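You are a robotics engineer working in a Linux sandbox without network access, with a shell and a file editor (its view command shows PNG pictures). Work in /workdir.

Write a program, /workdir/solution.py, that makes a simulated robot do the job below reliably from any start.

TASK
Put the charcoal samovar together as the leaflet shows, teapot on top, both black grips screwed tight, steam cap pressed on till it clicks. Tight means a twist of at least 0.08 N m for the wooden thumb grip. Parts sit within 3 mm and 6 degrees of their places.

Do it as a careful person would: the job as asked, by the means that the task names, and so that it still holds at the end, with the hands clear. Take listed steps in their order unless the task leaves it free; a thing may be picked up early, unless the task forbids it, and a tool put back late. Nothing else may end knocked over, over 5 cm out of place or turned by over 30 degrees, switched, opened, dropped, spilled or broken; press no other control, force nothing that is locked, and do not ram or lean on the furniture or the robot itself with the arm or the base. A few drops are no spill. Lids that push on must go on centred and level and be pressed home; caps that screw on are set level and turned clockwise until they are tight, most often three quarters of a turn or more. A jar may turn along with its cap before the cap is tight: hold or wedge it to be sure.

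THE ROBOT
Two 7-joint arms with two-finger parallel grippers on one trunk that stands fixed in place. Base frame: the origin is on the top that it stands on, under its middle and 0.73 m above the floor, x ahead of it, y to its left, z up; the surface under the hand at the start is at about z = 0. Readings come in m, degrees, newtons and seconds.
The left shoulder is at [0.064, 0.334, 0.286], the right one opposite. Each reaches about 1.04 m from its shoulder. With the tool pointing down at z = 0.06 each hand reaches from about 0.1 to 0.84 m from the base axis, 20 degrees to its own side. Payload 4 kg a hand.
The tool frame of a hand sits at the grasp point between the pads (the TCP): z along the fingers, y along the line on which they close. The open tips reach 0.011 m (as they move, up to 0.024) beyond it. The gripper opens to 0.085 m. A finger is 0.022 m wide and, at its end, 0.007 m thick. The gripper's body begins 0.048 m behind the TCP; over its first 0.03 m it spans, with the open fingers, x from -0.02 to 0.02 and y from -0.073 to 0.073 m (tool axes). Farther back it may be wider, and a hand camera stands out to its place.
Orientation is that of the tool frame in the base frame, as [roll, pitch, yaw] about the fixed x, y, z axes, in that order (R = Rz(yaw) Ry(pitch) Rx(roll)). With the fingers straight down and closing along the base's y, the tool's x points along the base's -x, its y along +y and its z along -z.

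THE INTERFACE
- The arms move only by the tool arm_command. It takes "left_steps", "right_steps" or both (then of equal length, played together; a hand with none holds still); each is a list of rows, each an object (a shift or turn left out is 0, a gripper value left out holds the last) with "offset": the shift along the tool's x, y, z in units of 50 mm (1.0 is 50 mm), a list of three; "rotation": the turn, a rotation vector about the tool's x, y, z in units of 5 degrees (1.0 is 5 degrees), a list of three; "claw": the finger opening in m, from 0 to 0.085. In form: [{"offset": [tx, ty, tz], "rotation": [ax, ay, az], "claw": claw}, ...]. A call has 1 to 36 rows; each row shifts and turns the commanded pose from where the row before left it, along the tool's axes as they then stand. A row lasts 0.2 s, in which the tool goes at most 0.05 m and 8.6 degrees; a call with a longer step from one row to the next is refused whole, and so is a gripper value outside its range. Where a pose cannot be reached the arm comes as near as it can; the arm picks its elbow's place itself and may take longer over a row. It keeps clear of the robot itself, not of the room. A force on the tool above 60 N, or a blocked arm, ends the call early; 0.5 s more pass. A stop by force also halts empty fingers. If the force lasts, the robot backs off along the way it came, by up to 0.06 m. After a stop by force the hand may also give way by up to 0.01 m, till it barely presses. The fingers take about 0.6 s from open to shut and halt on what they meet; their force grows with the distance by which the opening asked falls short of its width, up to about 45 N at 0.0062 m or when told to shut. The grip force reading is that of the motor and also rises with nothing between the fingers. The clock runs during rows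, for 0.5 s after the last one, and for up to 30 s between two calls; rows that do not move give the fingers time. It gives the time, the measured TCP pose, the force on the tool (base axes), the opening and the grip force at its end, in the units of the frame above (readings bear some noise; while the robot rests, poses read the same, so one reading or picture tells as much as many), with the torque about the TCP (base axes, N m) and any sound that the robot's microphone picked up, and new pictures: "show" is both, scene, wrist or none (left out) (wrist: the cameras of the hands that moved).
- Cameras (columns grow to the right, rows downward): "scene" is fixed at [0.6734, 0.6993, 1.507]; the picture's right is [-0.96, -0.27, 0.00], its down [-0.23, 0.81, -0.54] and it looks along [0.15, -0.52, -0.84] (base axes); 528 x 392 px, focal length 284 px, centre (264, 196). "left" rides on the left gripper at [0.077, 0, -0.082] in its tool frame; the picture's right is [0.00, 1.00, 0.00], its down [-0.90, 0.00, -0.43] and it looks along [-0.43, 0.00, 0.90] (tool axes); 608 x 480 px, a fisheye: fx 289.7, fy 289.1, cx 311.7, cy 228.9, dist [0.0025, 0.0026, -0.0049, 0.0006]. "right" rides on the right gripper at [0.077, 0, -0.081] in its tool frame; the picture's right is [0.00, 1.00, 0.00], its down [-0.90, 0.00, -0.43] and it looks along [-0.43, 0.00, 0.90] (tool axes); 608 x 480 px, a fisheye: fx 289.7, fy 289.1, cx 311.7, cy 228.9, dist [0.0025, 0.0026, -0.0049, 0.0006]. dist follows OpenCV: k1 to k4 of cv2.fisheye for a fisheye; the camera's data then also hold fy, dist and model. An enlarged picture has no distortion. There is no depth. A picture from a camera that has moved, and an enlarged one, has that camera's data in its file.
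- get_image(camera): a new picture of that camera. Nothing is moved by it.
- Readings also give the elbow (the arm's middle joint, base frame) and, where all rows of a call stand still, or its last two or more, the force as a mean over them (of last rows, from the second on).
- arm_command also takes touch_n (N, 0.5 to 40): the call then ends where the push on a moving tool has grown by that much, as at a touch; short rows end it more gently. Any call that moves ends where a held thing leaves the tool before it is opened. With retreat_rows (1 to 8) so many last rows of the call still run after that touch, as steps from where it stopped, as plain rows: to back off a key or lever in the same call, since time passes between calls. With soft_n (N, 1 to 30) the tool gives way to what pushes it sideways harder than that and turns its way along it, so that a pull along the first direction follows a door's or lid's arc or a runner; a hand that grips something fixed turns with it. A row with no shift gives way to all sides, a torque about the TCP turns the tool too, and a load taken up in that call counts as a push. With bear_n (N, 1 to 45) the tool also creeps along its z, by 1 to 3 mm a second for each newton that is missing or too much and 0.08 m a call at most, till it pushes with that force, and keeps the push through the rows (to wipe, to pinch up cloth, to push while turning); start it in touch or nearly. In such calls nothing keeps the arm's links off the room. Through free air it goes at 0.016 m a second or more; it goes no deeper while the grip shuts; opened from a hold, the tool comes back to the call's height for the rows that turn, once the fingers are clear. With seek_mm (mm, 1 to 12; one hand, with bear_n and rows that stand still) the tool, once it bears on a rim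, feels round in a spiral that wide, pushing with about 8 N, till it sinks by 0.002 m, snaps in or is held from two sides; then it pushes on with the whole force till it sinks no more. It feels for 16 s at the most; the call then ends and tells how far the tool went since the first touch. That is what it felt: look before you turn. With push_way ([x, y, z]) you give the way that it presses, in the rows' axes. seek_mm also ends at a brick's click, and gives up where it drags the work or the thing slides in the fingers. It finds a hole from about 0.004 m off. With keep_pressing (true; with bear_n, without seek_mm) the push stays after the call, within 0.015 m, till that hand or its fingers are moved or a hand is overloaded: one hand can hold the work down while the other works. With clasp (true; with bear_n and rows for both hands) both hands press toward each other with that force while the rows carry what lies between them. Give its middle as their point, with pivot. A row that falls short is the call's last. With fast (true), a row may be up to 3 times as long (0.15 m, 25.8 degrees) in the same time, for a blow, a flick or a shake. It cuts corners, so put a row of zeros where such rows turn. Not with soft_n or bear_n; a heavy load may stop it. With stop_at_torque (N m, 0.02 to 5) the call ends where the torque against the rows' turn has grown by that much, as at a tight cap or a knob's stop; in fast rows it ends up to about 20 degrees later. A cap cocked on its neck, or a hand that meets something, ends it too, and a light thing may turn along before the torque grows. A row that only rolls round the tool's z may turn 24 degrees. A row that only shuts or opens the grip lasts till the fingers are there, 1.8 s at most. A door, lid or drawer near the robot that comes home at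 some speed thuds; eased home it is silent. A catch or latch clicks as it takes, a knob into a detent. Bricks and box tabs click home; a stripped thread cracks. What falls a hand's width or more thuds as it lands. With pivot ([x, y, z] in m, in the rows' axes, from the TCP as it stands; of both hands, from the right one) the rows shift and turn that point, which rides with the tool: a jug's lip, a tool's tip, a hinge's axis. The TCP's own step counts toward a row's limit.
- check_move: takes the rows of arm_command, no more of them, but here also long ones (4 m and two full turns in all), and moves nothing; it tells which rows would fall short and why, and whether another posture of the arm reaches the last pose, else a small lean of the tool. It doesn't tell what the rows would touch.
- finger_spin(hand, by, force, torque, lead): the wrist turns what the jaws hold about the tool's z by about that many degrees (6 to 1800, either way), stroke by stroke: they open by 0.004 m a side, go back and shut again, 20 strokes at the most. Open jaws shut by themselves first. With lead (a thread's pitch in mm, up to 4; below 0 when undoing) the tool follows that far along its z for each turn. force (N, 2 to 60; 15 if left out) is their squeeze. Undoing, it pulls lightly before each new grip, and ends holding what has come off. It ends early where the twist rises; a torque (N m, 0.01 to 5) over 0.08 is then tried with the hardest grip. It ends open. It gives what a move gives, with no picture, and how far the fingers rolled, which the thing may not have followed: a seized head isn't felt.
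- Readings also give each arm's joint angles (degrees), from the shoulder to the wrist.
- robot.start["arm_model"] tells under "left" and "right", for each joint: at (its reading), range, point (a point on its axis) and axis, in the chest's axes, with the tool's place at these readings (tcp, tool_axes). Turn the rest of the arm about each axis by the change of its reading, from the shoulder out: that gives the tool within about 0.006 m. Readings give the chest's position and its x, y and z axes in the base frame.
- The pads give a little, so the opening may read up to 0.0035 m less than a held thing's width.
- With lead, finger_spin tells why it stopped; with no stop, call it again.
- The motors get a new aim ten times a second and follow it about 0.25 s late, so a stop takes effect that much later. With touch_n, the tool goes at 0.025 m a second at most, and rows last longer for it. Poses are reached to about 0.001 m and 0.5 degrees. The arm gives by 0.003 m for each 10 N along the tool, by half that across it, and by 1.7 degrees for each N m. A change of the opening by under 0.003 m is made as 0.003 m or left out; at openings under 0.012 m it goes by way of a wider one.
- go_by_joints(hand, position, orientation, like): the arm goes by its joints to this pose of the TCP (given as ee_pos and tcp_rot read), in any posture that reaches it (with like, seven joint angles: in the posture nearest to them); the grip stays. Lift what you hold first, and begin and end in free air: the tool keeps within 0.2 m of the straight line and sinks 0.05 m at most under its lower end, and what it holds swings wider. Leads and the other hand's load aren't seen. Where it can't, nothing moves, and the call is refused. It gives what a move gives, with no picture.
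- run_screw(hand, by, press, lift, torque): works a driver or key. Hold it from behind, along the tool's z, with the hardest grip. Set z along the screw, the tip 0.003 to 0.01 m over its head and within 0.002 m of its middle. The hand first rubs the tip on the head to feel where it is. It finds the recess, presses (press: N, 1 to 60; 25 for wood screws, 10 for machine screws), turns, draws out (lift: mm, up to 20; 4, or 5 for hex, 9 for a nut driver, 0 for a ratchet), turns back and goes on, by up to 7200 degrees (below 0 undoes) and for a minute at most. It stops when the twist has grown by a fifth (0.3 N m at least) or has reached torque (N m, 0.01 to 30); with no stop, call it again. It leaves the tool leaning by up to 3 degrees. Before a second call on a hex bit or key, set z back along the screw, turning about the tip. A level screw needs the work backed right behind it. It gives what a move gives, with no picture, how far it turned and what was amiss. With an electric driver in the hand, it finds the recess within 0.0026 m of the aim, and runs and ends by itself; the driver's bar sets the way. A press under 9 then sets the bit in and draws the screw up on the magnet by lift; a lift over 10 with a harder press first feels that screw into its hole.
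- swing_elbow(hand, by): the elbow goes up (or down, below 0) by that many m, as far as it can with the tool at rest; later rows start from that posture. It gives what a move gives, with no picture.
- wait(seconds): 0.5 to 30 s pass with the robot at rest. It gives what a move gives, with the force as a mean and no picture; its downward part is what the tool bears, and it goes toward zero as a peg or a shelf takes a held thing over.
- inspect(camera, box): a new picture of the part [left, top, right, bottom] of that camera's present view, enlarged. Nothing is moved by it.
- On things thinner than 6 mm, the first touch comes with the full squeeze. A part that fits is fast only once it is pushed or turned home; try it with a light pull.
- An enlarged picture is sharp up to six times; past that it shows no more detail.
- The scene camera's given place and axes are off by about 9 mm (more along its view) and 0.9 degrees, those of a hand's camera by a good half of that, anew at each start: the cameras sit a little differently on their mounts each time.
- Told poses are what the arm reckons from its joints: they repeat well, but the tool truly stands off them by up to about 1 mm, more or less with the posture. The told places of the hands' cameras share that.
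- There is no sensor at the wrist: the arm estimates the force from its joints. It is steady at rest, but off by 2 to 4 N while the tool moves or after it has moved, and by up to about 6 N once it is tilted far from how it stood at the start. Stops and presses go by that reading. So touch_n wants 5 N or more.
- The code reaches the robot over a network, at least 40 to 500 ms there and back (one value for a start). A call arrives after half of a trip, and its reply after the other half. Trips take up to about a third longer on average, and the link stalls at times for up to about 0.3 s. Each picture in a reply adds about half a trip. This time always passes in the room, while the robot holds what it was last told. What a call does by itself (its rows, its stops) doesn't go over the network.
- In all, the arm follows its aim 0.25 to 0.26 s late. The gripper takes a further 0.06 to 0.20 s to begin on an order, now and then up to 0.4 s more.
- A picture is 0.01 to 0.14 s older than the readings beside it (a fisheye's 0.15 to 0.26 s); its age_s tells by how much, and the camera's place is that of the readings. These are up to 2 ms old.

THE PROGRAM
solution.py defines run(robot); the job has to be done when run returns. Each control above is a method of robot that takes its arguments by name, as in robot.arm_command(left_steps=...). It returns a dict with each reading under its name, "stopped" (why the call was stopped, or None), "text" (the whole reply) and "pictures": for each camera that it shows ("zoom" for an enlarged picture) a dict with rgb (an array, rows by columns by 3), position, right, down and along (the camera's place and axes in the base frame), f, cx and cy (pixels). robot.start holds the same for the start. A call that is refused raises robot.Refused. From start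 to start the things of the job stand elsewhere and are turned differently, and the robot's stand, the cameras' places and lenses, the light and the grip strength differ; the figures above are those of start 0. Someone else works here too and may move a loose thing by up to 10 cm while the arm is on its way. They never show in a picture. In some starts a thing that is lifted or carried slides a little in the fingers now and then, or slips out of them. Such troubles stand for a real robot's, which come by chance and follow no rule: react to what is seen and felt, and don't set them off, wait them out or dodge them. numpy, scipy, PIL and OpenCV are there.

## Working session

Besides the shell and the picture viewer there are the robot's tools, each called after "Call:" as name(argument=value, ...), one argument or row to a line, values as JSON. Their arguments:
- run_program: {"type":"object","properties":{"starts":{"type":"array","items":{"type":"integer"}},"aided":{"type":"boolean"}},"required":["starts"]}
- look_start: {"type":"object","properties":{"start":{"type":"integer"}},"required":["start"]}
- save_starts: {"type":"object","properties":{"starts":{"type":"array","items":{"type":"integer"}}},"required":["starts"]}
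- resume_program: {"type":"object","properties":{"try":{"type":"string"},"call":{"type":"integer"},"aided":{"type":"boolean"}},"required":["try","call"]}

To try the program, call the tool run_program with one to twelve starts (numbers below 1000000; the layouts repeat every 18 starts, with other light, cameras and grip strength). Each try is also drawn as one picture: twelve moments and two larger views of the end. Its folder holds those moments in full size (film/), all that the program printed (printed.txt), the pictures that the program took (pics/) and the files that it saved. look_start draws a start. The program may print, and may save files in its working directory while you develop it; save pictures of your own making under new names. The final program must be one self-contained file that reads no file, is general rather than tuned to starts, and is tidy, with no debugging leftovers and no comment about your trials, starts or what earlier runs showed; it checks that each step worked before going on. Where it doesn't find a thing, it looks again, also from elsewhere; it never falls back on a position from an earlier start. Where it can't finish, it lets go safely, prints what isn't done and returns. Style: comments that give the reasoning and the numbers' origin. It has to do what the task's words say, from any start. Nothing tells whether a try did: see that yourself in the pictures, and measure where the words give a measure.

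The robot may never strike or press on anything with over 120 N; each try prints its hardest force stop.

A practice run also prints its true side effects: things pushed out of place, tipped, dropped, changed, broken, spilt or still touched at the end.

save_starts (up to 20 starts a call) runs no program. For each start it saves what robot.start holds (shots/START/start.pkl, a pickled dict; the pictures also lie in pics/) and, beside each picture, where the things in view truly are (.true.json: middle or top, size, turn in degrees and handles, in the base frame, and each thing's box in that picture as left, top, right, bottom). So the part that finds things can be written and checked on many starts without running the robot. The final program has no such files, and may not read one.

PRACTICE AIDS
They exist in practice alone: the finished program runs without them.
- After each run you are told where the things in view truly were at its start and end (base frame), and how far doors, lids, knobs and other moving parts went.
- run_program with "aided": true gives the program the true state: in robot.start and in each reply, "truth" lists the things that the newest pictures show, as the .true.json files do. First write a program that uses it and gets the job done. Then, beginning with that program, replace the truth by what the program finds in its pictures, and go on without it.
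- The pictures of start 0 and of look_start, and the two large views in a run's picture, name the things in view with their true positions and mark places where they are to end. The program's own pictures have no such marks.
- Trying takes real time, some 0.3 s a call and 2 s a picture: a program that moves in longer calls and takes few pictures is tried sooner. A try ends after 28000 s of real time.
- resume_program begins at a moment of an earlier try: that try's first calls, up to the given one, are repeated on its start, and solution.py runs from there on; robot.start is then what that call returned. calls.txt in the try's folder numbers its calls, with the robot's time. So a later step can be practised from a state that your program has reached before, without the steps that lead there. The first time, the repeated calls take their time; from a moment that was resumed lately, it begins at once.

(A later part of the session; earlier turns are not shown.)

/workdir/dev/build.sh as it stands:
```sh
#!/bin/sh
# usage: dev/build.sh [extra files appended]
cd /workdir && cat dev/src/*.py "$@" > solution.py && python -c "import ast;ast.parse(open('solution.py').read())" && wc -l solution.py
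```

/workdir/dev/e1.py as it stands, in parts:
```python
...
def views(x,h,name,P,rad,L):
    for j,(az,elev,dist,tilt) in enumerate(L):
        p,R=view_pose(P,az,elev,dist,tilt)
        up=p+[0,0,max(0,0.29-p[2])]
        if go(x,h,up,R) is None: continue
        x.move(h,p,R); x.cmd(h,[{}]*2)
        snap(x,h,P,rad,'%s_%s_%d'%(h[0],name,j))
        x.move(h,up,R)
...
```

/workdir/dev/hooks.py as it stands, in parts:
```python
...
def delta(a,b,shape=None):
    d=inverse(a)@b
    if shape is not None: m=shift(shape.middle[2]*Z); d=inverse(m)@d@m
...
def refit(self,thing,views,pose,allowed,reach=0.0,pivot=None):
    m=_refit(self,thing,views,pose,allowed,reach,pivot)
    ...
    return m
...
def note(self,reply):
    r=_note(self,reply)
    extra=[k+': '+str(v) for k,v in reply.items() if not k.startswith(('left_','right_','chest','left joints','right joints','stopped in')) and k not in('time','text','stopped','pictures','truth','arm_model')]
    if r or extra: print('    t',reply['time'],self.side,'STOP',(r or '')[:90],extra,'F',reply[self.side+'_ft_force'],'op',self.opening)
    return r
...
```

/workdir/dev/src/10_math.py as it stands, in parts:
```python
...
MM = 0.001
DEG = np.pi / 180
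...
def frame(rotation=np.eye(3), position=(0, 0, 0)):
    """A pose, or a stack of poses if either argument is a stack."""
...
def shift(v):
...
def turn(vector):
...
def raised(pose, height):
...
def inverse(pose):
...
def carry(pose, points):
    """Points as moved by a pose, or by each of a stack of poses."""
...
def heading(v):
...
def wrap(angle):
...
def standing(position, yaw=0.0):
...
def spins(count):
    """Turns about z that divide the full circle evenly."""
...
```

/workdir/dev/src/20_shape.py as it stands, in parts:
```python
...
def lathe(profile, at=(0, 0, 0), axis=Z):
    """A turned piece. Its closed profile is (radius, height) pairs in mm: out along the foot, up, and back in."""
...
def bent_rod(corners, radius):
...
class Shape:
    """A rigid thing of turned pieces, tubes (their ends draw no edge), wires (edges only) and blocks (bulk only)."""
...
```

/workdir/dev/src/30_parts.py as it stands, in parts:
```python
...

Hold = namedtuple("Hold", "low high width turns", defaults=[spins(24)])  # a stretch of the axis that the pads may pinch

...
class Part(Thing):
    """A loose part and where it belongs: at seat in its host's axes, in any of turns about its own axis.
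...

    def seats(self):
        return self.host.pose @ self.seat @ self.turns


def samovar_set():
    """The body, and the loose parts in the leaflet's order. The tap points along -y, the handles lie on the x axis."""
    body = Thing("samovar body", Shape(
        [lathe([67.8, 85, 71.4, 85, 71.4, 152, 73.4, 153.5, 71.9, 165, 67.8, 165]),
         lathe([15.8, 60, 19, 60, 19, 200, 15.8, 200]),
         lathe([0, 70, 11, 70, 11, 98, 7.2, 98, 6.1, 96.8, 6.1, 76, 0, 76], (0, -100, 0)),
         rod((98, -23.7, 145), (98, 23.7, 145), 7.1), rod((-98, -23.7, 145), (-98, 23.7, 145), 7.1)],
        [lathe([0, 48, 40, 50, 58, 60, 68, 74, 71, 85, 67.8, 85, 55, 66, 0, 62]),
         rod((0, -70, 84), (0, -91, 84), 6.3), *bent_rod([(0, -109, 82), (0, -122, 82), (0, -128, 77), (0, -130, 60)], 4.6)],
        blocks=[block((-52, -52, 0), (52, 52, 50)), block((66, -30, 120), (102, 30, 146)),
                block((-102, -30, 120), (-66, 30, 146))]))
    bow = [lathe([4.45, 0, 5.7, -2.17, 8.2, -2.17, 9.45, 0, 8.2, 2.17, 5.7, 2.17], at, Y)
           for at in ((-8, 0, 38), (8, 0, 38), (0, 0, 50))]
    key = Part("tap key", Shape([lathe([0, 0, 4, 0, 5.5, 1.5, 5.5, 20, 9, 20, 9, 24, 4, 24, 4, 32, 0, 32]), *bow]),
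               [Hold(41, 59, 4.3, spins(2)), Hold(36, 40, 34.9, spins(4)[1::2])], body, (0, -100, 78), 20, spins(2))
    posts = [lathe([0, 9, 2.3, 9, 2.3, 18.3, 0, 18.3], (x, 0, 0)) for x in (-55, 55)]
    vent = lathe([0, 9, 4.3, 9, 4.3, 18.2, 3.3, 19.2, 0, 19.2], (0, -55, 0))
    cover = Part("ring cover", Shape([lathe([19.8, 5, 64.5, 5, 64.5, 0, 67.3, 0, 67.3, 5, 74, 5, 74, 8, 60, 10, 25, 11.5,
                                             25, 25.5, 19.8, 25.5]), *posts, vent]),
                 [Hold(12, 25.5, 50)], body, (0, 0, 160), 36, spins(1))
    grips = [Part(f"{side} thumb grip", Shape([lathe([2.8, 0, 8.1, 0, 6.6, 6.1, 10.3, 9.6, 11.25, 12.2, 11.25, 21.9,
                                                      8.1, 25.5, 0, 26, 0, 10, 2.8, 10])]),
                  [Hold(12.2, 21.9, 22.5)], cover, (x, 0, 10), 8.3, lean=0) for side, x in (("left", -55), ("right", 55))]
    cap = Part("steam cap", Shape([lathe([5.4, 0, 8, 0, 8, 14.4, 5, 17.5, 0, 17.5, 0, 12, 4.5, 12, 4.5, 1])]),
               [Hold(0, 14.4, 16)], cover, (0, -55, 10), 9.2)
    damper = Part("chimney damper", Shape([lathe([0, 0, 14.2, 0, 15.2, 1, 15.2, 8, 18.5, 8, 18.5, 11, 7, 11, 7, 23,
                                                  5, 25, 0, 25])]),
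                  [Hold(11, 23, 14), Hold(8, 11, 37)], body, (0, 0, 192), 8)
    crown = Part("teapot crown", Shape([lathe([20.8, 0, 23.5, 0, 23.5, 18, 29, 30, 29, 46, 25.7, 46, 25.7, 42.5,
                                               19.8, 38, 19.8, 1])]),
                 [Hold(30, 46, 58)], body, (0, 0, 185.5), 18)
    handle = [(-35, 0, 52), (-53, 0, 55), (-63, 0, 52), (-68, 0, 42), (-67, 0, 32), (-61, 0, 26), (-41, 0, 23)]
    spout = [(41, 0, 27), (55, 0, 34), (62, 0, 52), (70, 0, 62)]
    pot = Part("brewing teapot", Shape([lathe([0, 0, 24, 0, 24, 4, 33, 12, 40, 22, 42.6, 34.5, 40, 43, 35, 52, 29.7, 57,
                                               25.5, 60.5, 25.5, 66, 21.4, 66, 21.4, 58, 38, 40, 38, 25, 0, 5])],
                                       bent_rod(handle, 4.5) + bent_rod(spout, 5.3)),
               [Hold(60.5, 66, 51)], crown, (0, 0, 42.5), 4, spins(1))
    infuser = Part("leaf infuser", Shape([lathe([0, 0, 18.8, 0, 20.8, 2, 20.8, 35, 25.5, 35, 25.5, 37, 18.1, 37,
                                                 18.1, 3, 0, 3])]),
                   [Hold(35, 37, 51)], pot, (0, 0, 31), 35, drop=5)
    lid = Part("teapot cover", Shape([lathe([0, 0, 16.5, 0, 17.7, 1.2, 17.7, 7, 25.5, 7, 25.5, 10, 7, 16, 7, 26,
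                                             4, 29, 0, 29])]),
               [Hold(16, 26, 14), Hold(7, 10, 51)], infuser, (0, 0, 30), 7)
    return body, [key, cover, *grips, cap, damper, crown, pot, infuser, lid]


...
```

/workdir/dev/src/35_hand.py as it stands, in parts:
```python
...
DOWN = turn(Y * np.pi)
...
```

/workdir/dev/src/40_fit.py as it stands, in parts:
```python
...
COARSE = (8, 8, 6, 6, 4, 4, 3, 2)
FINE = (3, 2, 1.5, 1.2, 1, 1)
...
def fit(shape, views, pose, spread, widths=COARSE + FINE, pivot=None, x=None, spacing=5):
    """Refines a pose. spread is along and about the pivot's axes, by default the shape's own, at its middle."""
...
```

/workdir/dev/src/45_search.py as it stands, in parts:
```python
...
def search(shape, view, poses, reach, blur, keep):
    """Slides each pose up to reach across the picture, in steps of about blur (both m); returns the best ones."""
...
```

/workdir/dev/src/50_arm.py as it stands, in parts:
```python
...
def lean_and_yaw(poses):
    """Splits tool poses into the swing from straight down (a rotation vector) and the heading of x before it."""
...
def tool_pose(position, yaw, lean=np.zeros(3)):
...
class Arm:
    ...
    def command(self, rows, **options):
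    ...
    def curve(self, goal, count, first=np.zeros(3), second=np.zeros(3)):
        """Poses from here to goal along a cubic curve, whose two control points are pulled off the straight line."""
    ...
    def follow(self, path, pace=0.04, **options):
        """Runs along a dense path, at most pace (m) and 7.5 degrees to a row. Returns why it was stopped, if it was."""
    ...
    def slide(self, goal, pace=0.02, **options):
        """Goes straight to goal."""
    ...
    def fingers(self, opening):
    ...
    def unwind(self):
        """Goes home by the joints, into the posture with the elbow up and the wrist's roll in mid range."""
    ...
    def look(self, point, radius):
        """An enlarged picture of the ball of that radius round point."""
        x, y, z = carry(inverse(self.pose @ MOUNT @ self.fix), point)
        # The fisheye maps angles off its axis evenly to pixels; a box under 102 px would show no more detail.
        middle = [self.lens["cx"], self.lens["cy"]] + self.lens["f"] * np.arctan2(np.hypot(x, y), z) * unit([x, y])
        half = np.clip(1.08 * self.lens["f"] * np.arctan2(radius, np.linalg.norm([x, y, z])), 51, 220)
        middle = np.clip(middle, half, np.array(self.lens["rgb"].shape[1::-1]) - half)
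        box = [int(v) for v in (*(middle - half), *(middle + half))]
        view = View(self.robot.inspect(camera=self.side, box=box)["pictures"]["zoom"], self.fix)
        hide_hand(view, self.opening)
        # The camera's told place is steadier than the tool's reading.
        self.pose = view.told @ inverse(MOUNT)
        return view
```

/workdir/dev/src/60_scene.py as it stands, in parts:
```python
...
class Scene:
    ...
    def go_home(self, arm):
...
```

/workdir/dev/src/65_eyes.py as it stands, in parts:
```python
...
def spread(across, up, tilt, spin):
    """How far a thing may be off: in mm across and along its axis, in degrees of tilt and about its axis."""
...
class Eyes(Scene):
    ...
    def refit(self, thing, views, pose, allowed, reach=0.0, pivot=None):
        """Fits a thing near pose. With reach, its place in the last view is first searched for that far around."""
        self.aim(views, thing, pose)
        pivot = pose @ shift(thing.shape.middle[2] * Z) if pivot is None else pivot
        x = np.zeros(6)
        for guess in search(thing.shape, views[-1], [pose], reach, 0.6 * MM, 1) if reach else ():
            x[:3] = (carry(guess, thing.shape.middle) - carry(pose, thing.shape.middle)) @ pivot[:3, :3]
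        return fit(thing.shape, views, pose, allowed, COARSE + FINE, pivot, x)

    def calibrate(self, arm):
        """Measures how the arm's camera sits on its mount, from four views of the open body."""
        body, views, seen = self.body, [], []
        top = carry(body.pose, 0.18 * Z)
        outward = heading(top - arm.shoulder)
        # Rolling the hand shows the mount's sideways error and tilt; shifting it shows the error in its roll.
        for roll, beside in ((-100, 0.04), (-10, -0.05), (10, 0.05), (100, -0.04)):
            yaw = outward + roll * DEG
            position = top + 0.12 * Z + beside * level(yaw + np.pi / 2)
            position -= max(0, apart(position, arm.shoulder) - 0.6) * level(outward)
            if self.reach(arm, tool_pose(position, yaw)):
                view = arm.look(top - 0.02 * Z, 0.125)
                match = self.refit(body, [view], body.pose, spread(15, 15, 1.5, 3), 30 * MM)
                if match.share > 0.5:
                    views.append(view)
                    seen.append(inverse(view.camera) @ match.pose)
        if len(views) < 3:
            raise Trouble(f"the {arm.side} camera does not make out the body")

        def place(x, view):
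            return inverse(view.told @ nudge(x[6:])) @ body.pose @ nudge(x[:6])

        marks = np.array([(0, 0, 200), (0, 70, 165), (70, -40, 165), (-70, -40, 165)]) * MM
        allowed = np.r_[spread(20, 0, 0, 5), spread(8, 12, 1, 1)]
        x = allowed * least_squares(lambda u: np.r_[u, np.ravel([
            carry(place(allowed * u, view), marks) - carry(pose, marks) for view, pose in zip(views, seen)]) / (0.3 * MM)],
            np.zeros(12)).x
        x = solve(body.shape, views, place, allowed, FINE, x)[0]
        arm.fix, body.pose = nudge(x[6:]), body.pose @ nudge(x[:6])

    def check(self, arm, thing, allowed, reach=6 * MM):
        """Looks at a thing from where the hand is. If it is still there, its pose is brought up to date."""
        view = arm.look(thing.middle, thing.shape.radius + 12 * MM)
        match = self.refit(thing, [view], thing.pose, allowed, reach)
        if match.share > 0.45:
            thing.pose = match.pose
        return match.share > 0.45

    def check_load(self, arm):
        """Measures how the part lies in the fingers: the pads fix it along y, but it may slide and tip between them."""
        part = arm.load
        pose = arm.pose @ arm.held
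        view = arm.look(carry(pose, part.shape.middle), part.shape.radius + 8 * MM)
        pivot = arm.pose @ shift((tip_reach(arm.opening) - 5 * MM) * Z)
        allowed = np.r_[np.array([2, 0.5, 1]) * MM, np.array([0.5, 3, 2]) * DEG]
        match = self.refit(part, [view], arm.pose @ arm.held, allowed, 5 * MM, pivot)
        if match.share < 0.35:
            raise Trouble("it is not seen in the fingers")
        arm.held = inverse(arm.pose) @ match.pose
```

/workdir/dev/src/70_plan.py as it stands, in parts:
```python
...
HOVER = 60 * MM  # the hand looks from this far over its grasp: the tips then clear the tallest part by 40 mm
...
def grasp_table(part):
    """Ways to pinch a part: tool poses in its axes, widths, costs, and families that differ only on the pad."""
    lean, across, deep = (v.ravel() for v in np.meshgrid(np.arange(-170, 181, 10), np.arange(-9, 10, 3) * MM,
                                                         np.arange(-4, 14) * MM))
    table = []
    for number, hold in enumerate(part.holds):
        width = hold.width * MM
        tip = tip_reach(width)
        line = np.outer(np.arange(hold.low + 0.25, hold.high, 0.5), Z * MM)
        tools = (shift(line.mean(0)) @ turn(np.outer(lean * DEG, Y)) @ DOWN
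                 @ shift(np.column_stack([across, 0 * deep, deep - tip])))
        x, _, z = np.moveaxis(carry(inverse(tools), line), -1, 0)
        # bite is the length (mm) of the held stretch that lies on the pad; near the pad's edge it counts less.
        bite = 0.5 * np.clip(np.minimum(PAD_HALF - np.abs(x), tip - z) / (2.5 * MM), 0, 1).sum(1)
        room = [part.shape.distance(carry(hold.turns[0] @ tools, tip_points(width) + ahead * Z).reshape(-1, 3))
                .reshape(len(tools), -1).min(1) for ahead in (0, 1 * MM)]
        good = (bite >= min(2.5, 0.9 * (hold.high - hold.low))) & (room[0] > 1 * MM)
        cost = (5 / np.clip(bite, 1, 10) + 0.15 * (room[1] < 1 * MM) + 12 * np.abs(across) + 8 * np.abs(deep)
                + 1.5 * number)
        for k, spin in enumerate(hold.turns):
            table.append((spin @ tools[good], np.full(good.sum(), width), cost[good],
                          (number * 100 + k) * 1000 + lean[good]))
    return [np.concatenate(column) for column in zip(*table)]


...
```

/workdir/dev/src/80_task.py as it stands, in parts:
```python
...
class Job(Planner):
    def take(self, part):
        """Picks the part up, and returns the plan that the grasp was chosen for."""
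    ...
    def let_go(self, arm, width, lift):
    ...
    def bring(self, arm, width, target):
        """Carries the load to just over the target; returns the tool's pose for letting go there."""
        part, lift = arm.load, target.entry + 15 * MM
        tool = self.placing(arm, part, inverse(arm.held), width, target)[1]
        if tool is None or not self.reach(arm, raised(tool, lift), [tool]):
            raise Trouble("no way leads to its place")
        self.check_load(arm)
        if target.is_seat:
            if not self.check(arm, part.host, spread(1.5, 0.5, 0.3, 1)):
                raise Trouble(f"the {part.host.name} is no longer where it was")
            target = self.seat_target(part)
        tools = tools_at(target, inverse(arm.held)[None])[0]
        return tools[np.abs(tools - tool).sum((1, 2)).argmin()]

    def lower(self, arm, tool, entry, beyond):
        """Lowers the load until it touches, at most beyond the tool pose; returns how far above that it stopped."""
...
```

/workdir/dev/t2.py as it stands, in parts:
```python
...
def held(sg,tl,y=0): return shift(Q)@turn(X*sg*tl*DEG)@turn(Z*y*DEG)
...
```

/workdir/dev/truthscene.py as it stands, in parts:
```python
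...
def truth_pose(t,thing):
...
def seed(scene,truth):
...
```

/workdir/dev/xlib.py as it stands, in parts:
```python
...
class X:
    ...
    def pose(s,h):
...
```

View /workdir/viz/a.png

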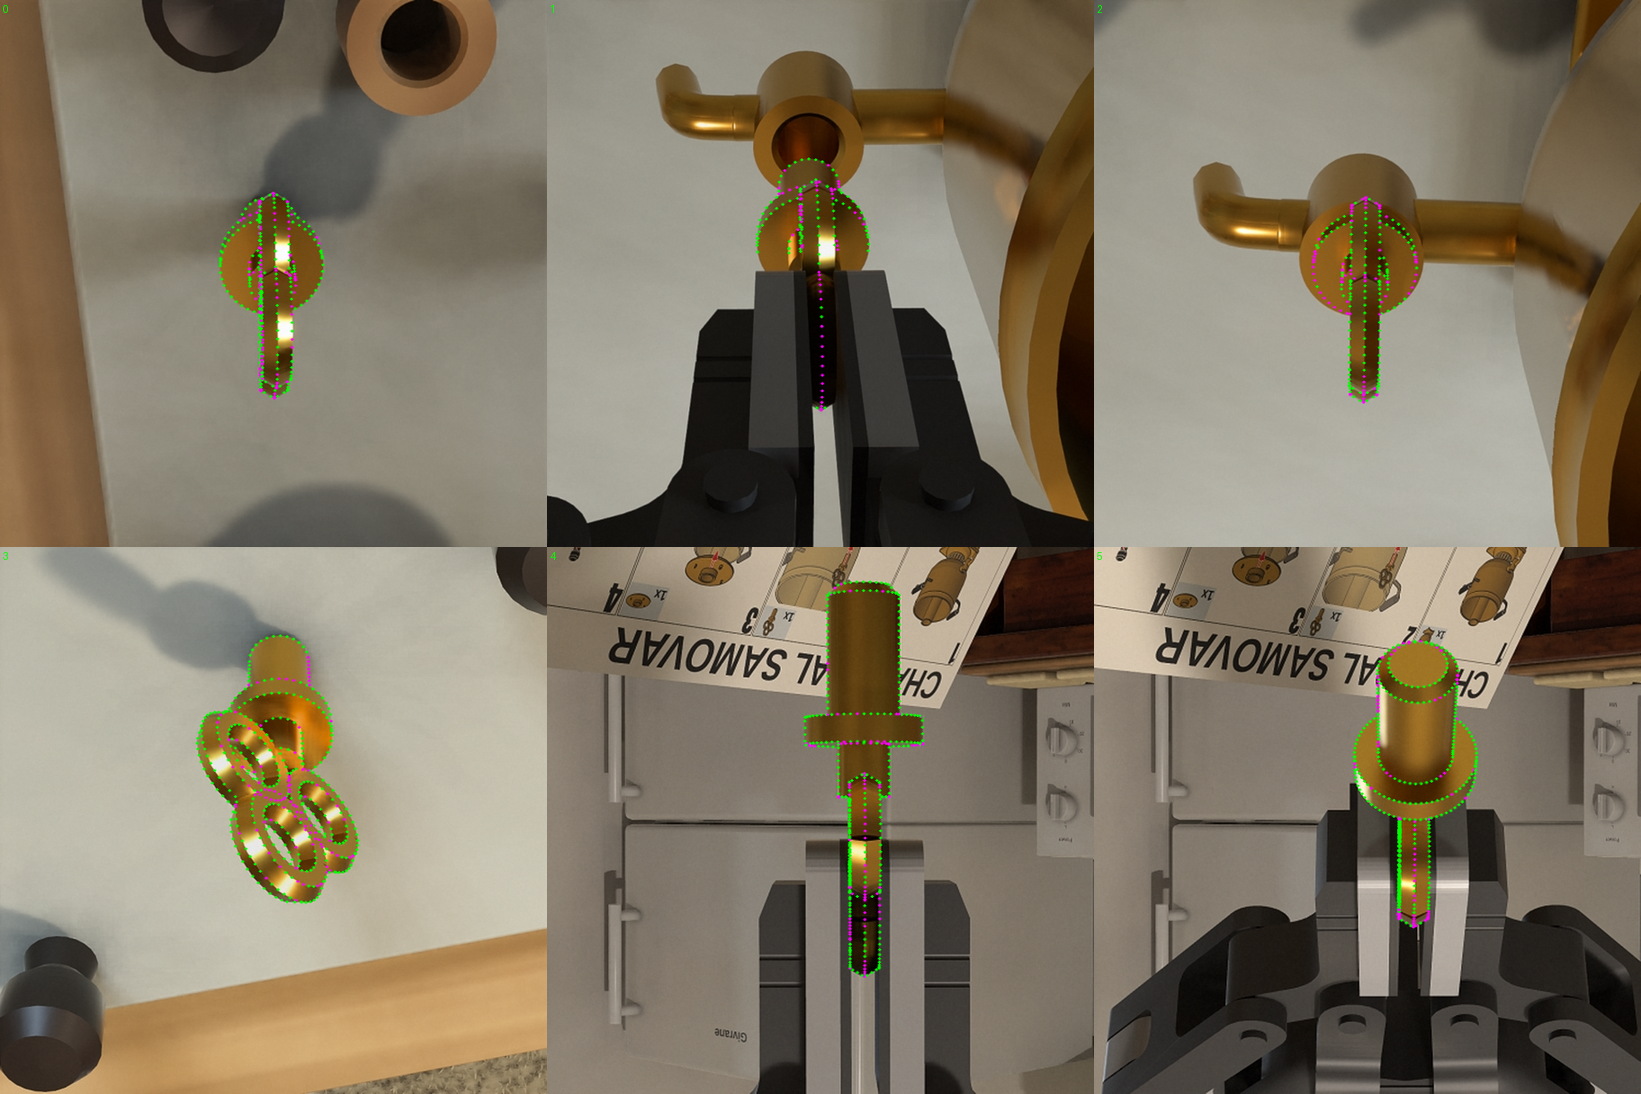

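```bash
cd /workdir; export OMP_NUM_THREADS=1; python - <<'E'
import re
def sub(f,a,b):
    s=open(f).read(); assert a in s,(f,a); open(f,'w').write(s.replace(a,b))
f='dev/src/30_parts.py'
sub(f,'''Hold = namedtuple("Hold", "low high width turns", defaults=[spins(24)])  # a stretch of the axis that the pads may pinch''',
'''# An upright stretch, on the part's axis or x beside it, that the pads may pinch in any of turns about it.
Hold = namedtuple("Hold", "low high width turns x", defaults=[spins(24), 0])''')
s=open(f).read()
a=s.index('    posts = ['); b=s.index('    damper = ')
s=s[:a]+'''    studs = [lathe([0, 11, 2.4, 11, 2.4, 18.6, 1.5, 19.4, 0, 19.4], (x, 0, 0)) for x in (-55, 55)]
    vent = lathe([0, 11, 4.2, 11, 4.2, 18.8, 0, 18.8], (0, -55, 0))
    cover = Part("ring cover", Shape([lathe([19.8, 5.5, 65.4, 5.5, 65.4, 0, 67.3, 0, 67.3, 5.5, 74, 5.5, 74, 8.5,
                                             60, 11.6, 25, 11.6, 25, 25.6, 19.8, 25.6]), *studs, vent]),
                 [Hold(13, 25.6, 50)], body, (0, 0, 159.5), 36, spins(1))
    grips = [Part(f"{side} thumb grip", Shape([lathe([2.75, 0, 8, 0, 6.5, 6, 11, 11, 11.5, 21.1, 8, 25.2, 0, 26,
                                                      0, 10, 2.75, 10])]),
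                  [Hold(14, 21.1, 23)], cover, (x, 0, 11.6), 7.8, lean=0) for side, x in (("left", -55), ("right", 55))]
    cap = Part("steam cap", Shape([lathe([5.4, 0, 8, 0, 8, 14.4, 5, 17.5, 0, 17.5, 0, 12, 4.5, 12, 4.5, 1])]),
               [Hold(0, 14.4, 16)], cover, (0, -55, 11.6), 7.2)
'''+s[b:]
a=s.index('    handle = ['); b=s.index('    infuser = ')
s=s[:a]+'''    handle = [(x, 0, z) for x, z in ((-35, 50), (-55.4, 54.7), (-63.5, 52.5), (-68.4, 45.3), (-68.1, 33.4), (-62, 25.3),
                                     (-39, 21.6))]
    spout = [(41, 0, 26.7), (56, 0, 34.3), (62.4, 0, 54.3), (70, 0, 62)]
    pot = Part("brewing teapot", Shape([lathe([0, 0, 24, 0, 24, 4, 30, 10, 39.3, 20, 43.3, 33, 40.8, 40, 37.5, 48,
                                               33.5, 53.5, 26, 59, 26, 64, 21.9, 64, 21.9, 57, 38, 36, 38, 25, 0, 5])],
                                       bent_rod(handle, 4.6) + bent_rod(spout, 5.1)),
               [Hold(21, 31, 9.5, spins(2)[1:], -60)], crown, (0, 0, 42.5), 4, spins(1))
'''+s[b:]
s=s.replace("pot, (0, 0, 31), 35, drop=5)","pot, (0, 0, 29), 35, drop=5)")
s=s.replace('''    def seats(self):
        return self.host.pose @ self.seat @ self.turns
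''','''    def seats(self):
        return self.footing() @ self.seat @ self.turns

    def footing(self):
        """The host's pose; a round host may stand in any turn, so the body's heading stands in for its own."""
        host = self.host
        if not isinstance(host, Part) or not host.round:
            return host.pose
        return host.pose @ turn(Z * heading((inverse(host.pose) @ host.footing())[:3, 0]))
''')
open(f,'w').write(s)
f='dev/src/70_plan.py'
sub(f,"tools = (shift(line.mean(0)) @ turn(np.outer(lean * DEG, Y)) @ DOWN","aside = shift(hold.x * MM * X) @ hold.turns\n        tools = (shift(line.mean(0)) @ turn(np.outer(lean * DEG, Y)) @ DOWN")
sub(f,"carry(hold.turns[0] @ tools,","carry(aside[0] @ tools,")
sub(f,"enumerate(hold.turns)","enumerate(aside)")
f='dev/src/65_eyes.py'
s=open(f).read()
a=s.index('        x = np.zeros(6)\n'); b=s.index('    def calibrate')
s=s[:a]+'''        starts = [np.zeros(6)]
        for guess in search(thing.shape, views[-1], [pose], reach, 0.6 * MM, 1) if reach else ():
            moved = (carry(guess, thing.shape.middle) - carry(pose, thing.shape.middle)) @ pivot[:3, :3]
            starts.append(np.r_[moved, 0, 0, 0])
        return max((fit(thing.shape, views, pose, allowed, COARSE + FINE, pivot, x) for x in starts),
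                   key=lambda match: match.share)

'''+s[b:]
s=s.replace("def check(self, arm, thing, allowed, reach=6 * MM):","def check(self, arm, thing, allowed, reach=6 * MM, also=()):").replace("match = self.refit(thing, [view], thing.pose, allowed, reach)","match = self.refit(thing, [*also, view], thing.pose, allowed, reach)")
s=s.replace("np.array([0.5, 3, 2]) * DEG]","np.array([0.2, 3, 0.5]) * DEG]")
s+="        return view\n"
open(f,'w').write(s)
f='dev/src/80_task.py'
sub(f,"        self.check_load(arm)\n","        close = self.check_load(arm)\n")
sub(f,"spread(1.5, 0.5, 0.3, 1))","spread(1.5, 0.5, 0.3, 1), also=[close])")
E
cat >> dev/hooks.py <<'E'
def save_state(J,tag):
    st=dict(fix=[a.fix for a in J.arms],things={t.name:(t.pose,getattr(t,'mounted',0)) for t in (J.body,*J.parts,J.board,J.peg,J.leaflet)},calls=_CALLS[0],start={k:v for k,v in _START[0].items() if k!='pictures'},lens={a.side:{**a.lens,'rgb':np.zeros(a.lens['rgb'].shape[:2]+(0,),np.uint8)} for a in J.arms})
    pickle.dump(st,open('state_%03d_%s.pkl'%(_CALLS[0],tag.replace(' ','_')),'wb'))
_CALLS=[0]; _START=[None]
class Counted:
    def __init__(s,robot):
        s.r=robot; s.start=robot.start; s.Refused=robot.Refused; s.truth={}
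        if 'STATE' in globals():
            s.start={**STATE['start'],**robot.start,'pictures':STATE['lens']}; _CALLS[0]=STATE['calls']
        _START[0]=s.start
    def __getattr__(s,n):
        f=getattr(s.r,n)
        def g(**k):
            _CALLS[0]+=1; r=f(**k); s.last=r
            return r
        return g
def restore(J):
    if 'STATE' not in globals(): return False
    for a,f in zip(J.arms,STATE['fix']): a.fix=f
    for t in (J.body,*J.parts,J.board,J.peg,J.leaflet): t.pose,t.mounted=STATE['things'][t.name]
    return True
E
cat > dev/resume.sh <<'E'
#!/bin/sh
# usage: dev/resume.sh STATE.pkl extra files
S=$1; shift
python -c "import base64,sys;print('import pickle,base64\nSTATE=pickle.loads(base64.b64decode(%r))'%base64.b64encode(open('$S','rb').read()))" > /tmp/state.py
/workdir/dev/build.sh /tmp/state.py "$@"
E
chmod +x dev/resume.sh
cat > dev/e6.py <<'E'
def yawof(J,arm,part):
    cover=part.host; J.check(arm,cover,spread(.5,.3,.2,3)); return wrap(heading(cover.pose[:3,0])-heading(J.body.pose[:3,0]))/DEG
def ft(arm): return arm.reply[arm.side+'_ft_force'],arm.reply[arm.side+'_ft_torque']
def screw(J,arm,part,own):
    robot=J.robot
    arm.load=None; part.pose=arm.pose@arm.held
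    home=carry(standing(part.host.pose[:3,3],heading(J.body.pose[:3,0])),part.seat[:3,3]); P=np.r_[home[:2],arm.pose[2,3]]
    print(' ecc',(arm.pose[:2,3]-P[:2])*1e3, 'held',arm.held[:3,3]*1e3)
    bearing=heading(P-arm.shoulder); roll=(heading(J.body.pose[:3,0])-bearing+15*DEG)%np.pi-15*DEG
    start=tool_pose(P,bearing+roll); stroke=min(180,roll/DEG+160); print(' roll',roll/DEG,'stroke',stroke)
    arm.fingers(.031)
    total=0
    for k in range(10):
        arm.slide(start); y=yawof(J,arm,part)
        if own:
            arm.fingers(0); f0=ft(arm); n=int(stroke/10)
            st=arm.command([{'rotation':[0,0,2]}]*n,stop_at_torque=0.06); a=wrap(bearing+roll-lean_and_yaw(arm.pose)[1]-np.pi/2)/DEG+90; total+=a
            print(' stroke',k,'cover yaw before %.1f'%y,'turned %.0f total %.0f'%(a,total),f0,ft(arm),arm.reply['time'])
            arm.fingers(.031)
            if st: break
        else:
            r=robot.finger_spin(hand=arm.side,by=290,force=20,torque=0.12,lead=0.8); arm.note(r)
            print(' spin',k,'cover yaw before %.1f'%y,delta(start,arm.pose),r['time'])
            if k==0: print(r['text'])
            if r['stopped']: break
    for tq in ((0.15,) if own else (0.2,0.3,0.45,0.7)):
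        arm.slide(start); y=yawof(J,arm,part)
        r=robot.finger_spin(hand=arm.side,by=90,force=20,torque=tq,lead=0.8); arm.note(r)
        print(' tighten',tq,'cover yaw before %.1f'%y,delta(start,arm.pose),r['time'],r['text'][:300])
    arm.slide(start); print(' yaw',yawof(J,arm,part)); arm.fingers(0); arm.fingers(.031); print(' yaw after pinch',yawof(J,arm,part))
    part.pose=part.seats()[0]
def run(robot):
    robot=Counted(robot); J=Job(robot)
    if not restore(J):
        seed(J,robot.start['truth'])
        for arm in J.arms:
            arm.follow(arm.curve(shift(arm.home[:3,3]*(1,.8,1))@frame(arm.pose[:3,:3]),500)); arm.unwind()
        for arm in J.arms:
            J.calibrate(arm); print(arm.side,'fix',delta(np.eye(4),arm.fix),'body',J.body.pose[:3,3]*1e3)
    for part in J.parts:
        if part.mounted or part.name=='tap key': continue
        save_state(J,part.name)
        for attempt in range(4):
          try:
                plan=J.take(part); arm=plan.arm; tg=plan.target
                print('  opening %.1f'%(arm.opening*1e3))
                tool=J.bring(arm,plan.width,tg)
                h=J.lower(arm,tool,tg.entry,0 if tg.drop else 6*MM)
                print('  lowered: height %.1f'%(h*1e3),'lateral',(arm.pose[:2,3]-tool[:2,3])*1e3)
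                if tg.is_seat and 'grip' in part.name: screw(J,arm,part,'left' in part.name)
                if tg.is_seat and part.name=='steam cap':
                    for f in (10,15,20,25,35,45):
                        arm.command([{}]*6,bear_n=f); print('  bear',f,(arm.pose[:3,3]-tool[:3,3])*1e3,ft(arm))
                        if 'click' in arm.reply['text']: print(arm.reply['text']); break
                J.let_go(arm,plan.width,HOVER)
                if tg.is_seat:
                    part.pose=raised(part.pose,-tg.drop)
                    J.check(arm,part,spread(2,3,2,0 if part.round else 3))
                    print('  SEATED',delta(part.seats()[np.abs(part.seats()-part.pose).sum((1,2)).argmin()],part.pose))
                    part.mounted=True
                    break
                J.check(arm,part,spread(2,.3,.3,0))
          except Trouble as e:
            print('TROUBLE',part.name,e)
            if any(a.load for a in J.arms): return
            for a in J.arms:
                for t in robot.get_image(camera=a.side)['truth']:
                    if t['name']==part.name: part.pose=truth_pose(t,part)
    for a in J.arms: J.go_home(a)
E
dev/build.sh dev/truthscene.py dev/hooks.py dev/e6.py; python dev/t4.py 11 2>&1 | tail -15
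```

```text
1225 solution.py
start 11 2.3
   tap key            right cost 2.74 w 4 lean   0->  0 tip [-0.  0. 47.] roll   60->  96 seat routes 11 0.8s
   ring cover         right cost 1.42 w 50 lean   0->  0 tip [ 0.  0. 14.] roll  -55-> -83 seat routes 11 2.1s
   left thumb grip    right cost 1.48 w 23 lean  10-> 10 tip [ 0. -1. 12.] roll    6->  22 REST [ 0.73 -0.21] routes 11 0.4s
   left thumb grip    right cost 1.50 w 23 lean   0->  0 tip [-0.  0. 11.] roll   35->  74 seat routes 11 0.7s
   right thumb grip   right cost 1.46 w 23 lean   0->  0 tip [ 0.  0. 11.] roll  -31-> -60 seat routes 11 1.6s
   steam cap          right cost 1.91 w 16 lean   0->  0 tip [0. 0. 3.] roll   -2-> -54 seat routes 11 1.5s
   chimney damper     right cost 1.85 w 14 lean  10-> 10 tip [ 5. -5. 15.] roll  -46-> -89 seat routes 11 0.9s
   teapot crown       right cost 1.12 w 58 lean   0->  0 tip [-0.  0. 34.] roll   -3->  37 seat routes 11 1.6s
   brewing teapot     right cost 1.17 w 10 lean   0->  0 tip [-60.   0.  19.] roll   64-> 104 seat routes 11 1.8s
   leaf infuser       right cost 4.21 w 51 lean   0->  0 tip [ 0. -0. 32.] roll   14->  37 seat routes 11 2.3s
   teapot cover       right cost 1.61 w 14 lean   0->  0 tip [-0. -0. 18.] roll   36->  82 seat routes 11 1.8s
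```

Call:
run_program(
  starts=[11],
  aided=true,
)

```text
start 11: the program ran to its end; ended at 546 s after 223 calls; force stops 0; side effects: sv pot is still touched; picture: runs/013_start11/film.png
truly, at the start (base frame, m): charcoal samovar middle [0.476, -0.045, 0.112], turned 131.0 degrees; tap key middle [0.701, -0.183, 0.042], turned 73.0 degrees; ring cover middle [0.572, -0.247, 0.025], turned 134.0 degrees; chimney damper middle [0.766, -0.361, 0.025], turned -1.0 degrees; teapot crown middle [0.28, 0.23, 0.035], turned 126.0 degrees; brewing teapot middle [0.203, 0.161, 0.045], turned 132.0 degrees; leaf infuser middle [0.263, 0.006, 0.031], turned -32.0 degrees; teapot cover middle [0.22, 0.34, 0.027], turned 53.0 degrees; wooden thumb grip middle [0.793, -0.184, 0.025], turned 92.0 degrees; wooden thumb grip middle [0.649, -0.159, 0.025], turned 165.0 degrees; steam cap middle [0.6, -0.423, 0.021], turned 168.0 degrees; samovar leaflet middle [0.403, -0.541, 0.133], turned 127.0 degrees; samovar board middle [0.449, -0.04, 0.018], turned 134.0 degrees
truly, at the end (base frame, m): charcoal samovar middle [0.475, -0.046, 0.112], turned 130.0 degrees; tap key middle [0.701, -0.183, 0.042], turned 73.0 degrees; ring cover middle [0.451, -0.066, 0.184], turned 129.0 degrees; chimney damper middle [0.452, -0.065, 0.217], turned -5.0 degrees; teapot crown middle [0.45, -0.066, 0.22], turned 130.0 degrees; brewing teapot middle [0.451, -0.067, 0.29], turned 130.0 degrees; leaf infuser middle [0.263, 0.006, 0.031], turned -32.0 degrees; teapot cover middle [0.22, 0.34, 0.027], turned 53.0 degrees; wooden thumb grip middle [0.486, -0.108, 0.198], turned 37.0 degrees; wooden thumb grip middle [0.416, -0.023, 0.196], turned 160.0 degrees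; steam cap middle [0.494, -0.031, 0.193], turned 159.0 degrees; samovar board middle [0.449, -0.04, 0.018], turned 134.0 degrees
s asked; the  [] F [0.4, 0.3, 1.2] op 0.016
  lowered: height 5.7 lateral [ 0.45 -0.99]
  bear 10 [ 0.75 -0.29  0.08] ([-0.3, -1.1, 10.2], [-0.24, 0.15, 0.18])
  bear 15 [ 0.85 -0.69 -0.92] ([0.3, -1.7, 13.9], [-0.19, 0.17, 0.19])
  bear 20 [ 0.95 -0.39 -2.62] ([-2.5, -2.4, 20.7], [-0.37, 0.15, 0.23])
  bear 25 [ 1.25 -0.09 -2.62] ([-3.3, -2.9, 25.6], [-0.43, 0.25, 0.22])
  bear 35 [ 1.95  0.11 -2.82] ([-3.5, -2.8, 35.1], [-0.62, 0.51, 0.16])
  bear 45 [ 3.25  1.41 -2.92] ([-3.2, -4.0, 45.6], [-0.58, 0.85, 0.22])
  041_steam_cap share 0.85 len 1006 d [2.4 2.6 4.1] [ 0.5 -0.9 -0. ]
  SEATED [-0.2 -0.   1.1] [ 0.  -0.4  0.1]
t 457 cpu 24 PLAN chimney damper right cost 1.84 w 14 lean 10 tip [ 6. -2. 15.] seat
  042_chimney_damper share 0.04 len 86 d [-4.9  5.2 -0. ] [0.1 0.1 0. ]
TROUBLE chimney damper it is no longer where it was
t 462 cpu 25 PLAN chimney damper right cost 1.74 w 14 lean 10 tip [ 6. -2. 15.] seat
  043_chimney_damper share 0.88 len 1977 d [ 0.6 -0.8  0.3] [-0.1 -0.1  0. ]
  opening 14.1
  044_held_chimney_damper share 0.84 len 1322 d [ 0.5  0.3 -0.1] [ 0.5 -0.   0.5]
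  045_samovar_body share 0.67 len 1045 d [0.2 0.2 0.1] [-0.1  0.1 -0.6]
    t 486.7 right STOP stopped in row 13 (right hand): the force on the tool changed by as much as was asked; the [] F [-0.3, 1.5, 0.2] op 0.0141
  lowered: height -0.4 lateral [0.29 0.02]
  046_chimney_damper share 0.67 len 1506 d [-0.7  0.1  0.2] [-0.   0.2 -0. ]
  SEATED [-0.2  0.2 -0.2] [-0.  -0.1 -0.2]
t 492 cpu 27 PLAN teapot crown right cost 1.01 w 58 lean 0 tip [-0.  0. 34.] seat
  047_teapot_crown share 0.71 len 3026 d [-0.4 -0.5  0.4] [-0.  -0.1 -0. ]
  opening 57.9
  048_held_teapot_crown share 0.56 len 2227 d [-0.1  0.9  0.2] [-0.2 -0.1 -0. ]
  049_samovar_body share 0.65 len 732 d [-0.   0.8 -0.2] [-0.2 -0.1 -0. ]
    t 519.7 right STOP stopped in row 20 (right hand): the force on the tool changed by as much as was asked; the [] F [0.8, 1.1, 0.7] op 0.0579
  lowered: height -1.0 lateral [-0.14 -0.05]
  050_teapot_crown share 0.58 len 2325 d [0.6 0.3 0.3] [ 0.3  0.1 -0. ]
  SEATED [ 0.6  0.5 -0.8] [0.2 0.2 0.1]
t 524 cpu 30 PLAN brewing teapot right cost 1.06 w 10 lean 0 tip [-60.   0.  19.] seat
  051_brewing_teapot share 0.77 len 1875 d [ 1.5 -0.7  0.4] [ 0.1 -0.8 -0.3]
  opening 9.9
  052_held_brewing_teapot share 0.71 len 1064 d [-1.   1.4 -1.1] [-0.3 -1.4 -0.2]
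  053_teapot_crown share 0.00 len 0 d [ 0.  0. -0.] [-0.  0. -0.]
TROUBLE brewing teapot the teapot crown is no longer where it was
```

```bash
cd /workdir; grep -v "_ring_cover share" runs/013_start11/printed.txt | sed -n '9,75p' | cut -c1-520; ls runs/013_start11 | grep state
```

```text
  008_samovar_body share 0.77 len 2535 d [-2.3 -6.2 -0.2] [-0.3 -0.1 -0.1]
right fix [-4.  -2.4 -0.8] [-0.1 -0.3 -0.1] body [452.65 -65.68  12.  ]
t 68 cpu 6 PLAN ring cover right cost 1.40 w 50 lean 0 tip [ 0.  0. 14.] seat
  opening 49.9
  011_samovar_body share 0.85 len 613 d [0.4 0.3 0.4] [ 0.1 -0.2  0.1]
    t 101.4 right STOP stopped in row 32 (right hand): the force on the tool changed by as much as was asked; the [] F [0.9, 0.5, -1.1] op 0.0499
  lowered: height -0.8 lateral [-0.28 -0.37]
  SEATED [ 0.1 -0.2 -0.7] [-0.2  0.2  0.2]
t 106 cpu 10 PLAN left thumb grip right cost 1.43 w 23 lean 10 tip [ 0. -1. 12.] rest
  013_left_thumb_grip share 0.86 len 1184 d [-1.   0.3 -0.5] [-0.1 -0.   0. ]
  opening 22.7
  014_held_left_thumb_grip share 0.84 len 1312 d [ 0.6  0.6 -0.1] [0.1 0.  0.1]
    t 132.2 right STOP stopped in row 28 (right hand): the force on the tool changed by as much as was asked; the [] F [0.2, 0.6, 0.0] op 0.0227
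  lowered: height -0.5 lateral [-0.48 -1.17]
  015_left_thumb_grip share 0.80 len 1088 d [ 0.7  0.6 -0.1] [ 0.   0.1 -0. ]
t 137 cpu 11 PLAN left thumb grip right cost 1.33 w 23 lean 0 tip [-0.  0. 11.] seat
  016_left_thumb_grip share 0.85 len 1242 d [-0.3 -0.   0.2] [-0.1 -0.   0. ]
  opening 22.7
  017_held_left_thumb_grip share 0.86 len 1269 d [0.2 0.5 0.2] [ 0.1  0.1 -0. ]
    t 160.7 right STOP stopped in row 11 (right hand): the force on the tool changed by as much as was asked; the [] F [0.6, 0.9, 1.2] op 0.0227
  lowered: height 1.6 lateral [0.34 0.24]
 ecc [0.16 0.48] held [-0.18  0.18 36.6 ]
 roll 103.20808178456363 stroke 180
    t 167.2 right STOP stopped in row 3 (right hand): the torque grew by the amount asked; the commanded pose is  [] F [1.8, 1.7, 0.7] op 0.0227
 stroke 0 cover yaw before 0.3 turned 17 total 17 ([0.5, 0.7, 0.2], [-0.17, -0.11, 0.06]) ([1.8, 1.7, 0.7], [-0.35, 0.06, 0.05]) 167.2
    t 178.7 right STOP  ['fingers rolled: 90.0', 'strokes: 2'] F [0.1, 0.5, 0.5] op 0.0347
 tighten 0.15 cover yaw before -0.2 [ 0.1 -0.3 -0.1] [-0.1  0.1 89.9] 178.7 time: 178.7
left_ee_pos: [0.4409, 0.5124, 0.3696]
left_tcp_rot: [-180.0, -0.2, 25.4]
left_ft_force: [-0.4, -1.2, 0.9]
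left_mean force: [-0.34, -1.16, 0.98]
left_ft_torque: [0.23, -0.24, -0.01]
left_opening: 0.0851
left_gripper_force: 0.1
left_joint angles: [-14.0, 14.7, 16.2, 78.2, -4.1, 87.5, 4.5]

 yaw -0.188419816665424
 yaw after pinch -0.11318670783719809
  023_left_thumb_grip share 0.79 len 1158 d [-0.4  0.5  2. ] [-0.  0.  0.]
  SEATED [-0.4  0.5  2. ] [-0.  0.  0.]
t 191 cpu 15 PLAN right thumb grip right cost 1.40 w 23 lean 0 tip [ 0.  0. 11.] seat
  024_right_thumb_grip share 0.84 len 1225 d [-0.3  0.4 -0.3] [-0.   0.1 -0. ]
  opening 22.7
  025_held_right_thumb_grip share 0.81 len 1216 d [ 0.5 -0.1  0.4] [0.1 0.  0. ]
    t 219.2 right STOP stopped in row 11 (right hand): the force on the tool changed by as much as was asked; the [] F [0.1, 1.3, 1.8] op 0.0227
  lowered: height 2.0 lateral [ 0.35 -0.2 ]
 ecc [0.26 0.25] held [ 0.27  0.06 36.12]
 roll 89.78427354699916 stroke 180
    t 238.7 right STOP  ['fingers rolled: 290.0', 'strokes: 2'] F [1.1, 1.4, -0.2] op 0.0344
 spin 0 cover yaw before 0.0 [-0.6 -0.7  0.4] [  0.2  -0.3 -70. ] 238.7
time: 238.7
left_ee_pos: [0.441, 0.5124, 0.3696]
left_tcp_rot: [-180.0, -0.2, 25.4]
left_ft_force: [-0.2, -1.1, 1.1]
left_mean force: [-0.21, -1.07, 1.02]
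left_ft_torque: [0.22, -0.21, 0.01]
left_opening: 0.0851
left_gripper_force: 0.1
left_joint angles: [-14.0, 14.7, 16.2, 78.2, -4.1, 87.5, 4.5]
left_elbow: [0.1639, 0.3619, 0.6921]
right_ee_pos: [0.4158, -0.0245, 0.2205]
right_tcp_rot: [-179.7, 0.1, -159.4]
right_ft_force: [1.1, 1.4, -0.2]
right_mean force: [1.11, 1.37, -0.13]
right_ft_torque: [-0.26, 0.17, 0.16]
right_opening: 0.0344
right_gripper_force: 0.0
state_030_ring_cover.pkl
state_048_left_thumb_grip.pkl
state_097_right_thumb_grip.pkl
state_146_steam_cap.pkl
state_170_chimney_damper.pkl
state_193_teapot_crown.pkl
state_211_brewing_teapot.pkl
```

```bash
cd /workdir; grep -v "^left_\|^right_\|^chest\|^$" runs/013_start11/printed.txt | sed -n '52,110p' | cut -c1-330
```

```text
  026_ring_cover share 0.69 len 1143 d [-0.   0.4 -0.1] [-0.1 -0.1  0.1]
    t 219.2 right STOP stopped in row 11 (right hand): the force on the tool changed by as much as was asked; the [] F [0.1, 1.3, 1.8] op 0.0227
  lowered: height 2.0 lateral [ 0.35 -0.2 ]
 ecc [0.26 0.25] held [ 0.27  0.06 36.12]
 roll 89.78427354699916 stroke 180
  027_ring_cover share 0.64 len 773 d [-0.1 -0.3  0.4] [ 0.1  0.3 -0. ]
    t 238.7 right STOP  ['fingers rolled: 290.0', 'strokes: 2'] F [1.1, 1.4, -0.2] op 0.0344
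 spin 0 cover yaw before 0.0 [-0.6 -0.7  0.4] [  0.2  -0.3 -70. ] 238.7
time: 238.7
fingers rolled: 290.0
strokes: 2
    t 241.0 right STOP  ['right hand out of reach, approached as far as the arm can: row 7 (row 7: joint 6, 7 at its end (1 is at the shoulder); short by 0.001 m and 6.0 degrees)'] F [1.5, 0.8, -0.2] op 0.0344
  028_ring_cover share 0.63 len 748 d [ 0.2  0.6 -0. ] [-0.1 -0.1 -0. ]
    t 276.5 right STOP  ['fingers rolled: 290.0', 'strokes: 3'] F [0.2, 0.8, -0.7] op 0.0339
 spin 1 cover yaw before 0.0 [ 0.7 14.2  4.3] [   0.2   -0.4 -104.5] 276.5
  029_ring_cover share 0.61 len 780 d [-0.6 -0.3  0.1] [ 0.1  0.  -0. ]
    t 299.1 right STOP  ['fingers rolled: 290.0', 'strokes: 2'] F [1.3, 0.6, -0.5] op 0.0344
 spin 2 cover yaw before 0.0 [ 0.5 -2.3  0. ] [ -0.3  -0.1 -70.1] 299.1
    t 301.3 right STOP  ['right hand out of reach, approached as far as the arm can: row 7 (row 7: joint 6, 7 at its end (1 is at the shoulder); short by 0.001 m and 6.0 degrees)'] F [1.2, 0.9, 1.2] op 0.0344
  030_ring_cover share 0.66 len 758 d [ 1.   0.8 -0.2] [-0.1 -0.   1.2]
    t 344.2 right STOP the twist at the wrist rose to the torque asked for ['fingers rolled: 252.0', 'strokes: 4'] F [0.5, 1.6, 0.3] op 0.0344
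 spin 3 cover yaw before 1.2 [0.  4.7 8.2] [  -0.    -0.  -172.7] 344.2
  031_ring_cover share 0.57 len 738 d [-1.2 -0.6  0.3] [0.1 0.  0. ]
    t 363.1 right STOP the twist at the wrist rose to the torque asked for ['fingers rolled: 18.0', 'strokes: 2'] F [0.8, 1.2, -0.1] op 0.0344
 tighten 0.2 cover yaw before 1.2 [0.5 2.4 0.7] [-0.3  0.2 18.1] 363.1 time: 363.1
lef
  032_ring_cover share 0.59 len 749 d [ 0.4 -1.  -0. ] [-0.   0.1 -0. ]
    t 374.6 right STOP  ['fingers rolled: 90.0', 'strokes: 2'] F [-0.1, 1.5, -0.5] op 0.0344
 tighten 0.3 cover yaw before 1.2 [-6.8 12.7 -0.6] [-0.2 -0.2 90.1] 374.6 time: 374.6
le
  033_ring_cover share 0.61 len 802 d [ 0.7  1.3 -0.2] [ 0.  -0.1 -0. ]
    t 388.1 right STOP  ['fingers rolled: 90.0', 'strokes: 2'] F [0.7, 0.6, 0.1] op 0.0344
 tighten 0.45 cover yaw before 1.2 [-5.4 11.1 -0.6] [ 0.   0.3 90. ] 388.1 time: 388.1
lef
  034_ring_cover share 0.61 len 788 d [-0.1  0.3  0.1] [ 0. -0.  0.]
    t 400.2 right STOP  ['fingers rolled: 90.0', 'strokes: 2'] F [1.8, 1.2, 0.3] op 0.0344
 tighten 0.7 cover yaw before 1.2 [-4.8  8.9 -1.2] [ 0.2 -0.2 90. ] 400.2 time: 400.2
le
  035_ring_cover share 0.63 len 817 d [-0.   0.   0.1] [-0. -0.  0.]
 yaw 1.1587144534468548
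  036_ring_cover share 0.58 len 716 d [-0.7  0.4  0. ] [ 0.   0.1 -0. ]
 yaw after pinch 1.1572391816203618
  037_right_thumb_grip share 0.84 len 1230 d [-0.6 -3.2 -0.5] [-0.2 -0.1  0. ]
  SEATED [-0.6 -3.3 -0.5] [-0.2 -0.1  0. ]
t 412 cpu 22 PLAN steam cap right cost 1.94 w 16 lean 0 tip [0. 0. 3.] seat
  038_steam_cap share 0.81 len 942 d [ 0.   0.1 -0.4] [ 0.3 -0.4 -0. ]
  opening 16.0
  039_held_steam_cap share 0.75 len 781 d [0.2 0.2 0.5] [ 0.3 -0.2  0. ]
  040_ring_cover share 0.55 len 1191 d [ 0.3  0.2 -0.3] [-0.3 -0.4 -2.2]
    t 439.5 right STOP stopped in row 8 (right hand): the force on the tool changed by as much as was asked; the  [] F [0.4, 0.3, 1.2] op 0.016
  lowered: height 5.7 lateral [ 0.45 -0.99]
  bear 10 [ 0.75 -0.29  0.08] ([-0.3, -1.1, 10.2], [-0.24, 0.15, 0.18])
  bear 15 [ 0.85 -0.69 -0.92] ([0.3, -1.7, 13.9], [-0.19, 0.17, 0.19])
  bear 20 [ 0.95 -0.39 -2.62] ([-2.5, -2.4, 20.7], [-0.37, 0.15, 0.23])
  bear 25 [ 1.25 -0.09 -2.62] ([-3.3, -2.9, 25.6], [-0.43, 0.25, 0.22])
  bear 35 [ 1.95  0.11 -2.82] ([-3.5, -2.8, 35.1], [-0.62, 0.51, 0.16])
  bear 45 [ 3.25  1.41 -2.92] ([-3.2, -4.0, 45.6], [-0.58, 0.85, 0.22])
  041_steam_cap share 0.85 len 1006 d [2.4 2.6 4.1] [ 0.5 -0.9 -0. ]
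  SEATED [-0.2 -0.   1.1] [ 0.  -0.4  0.1]
```

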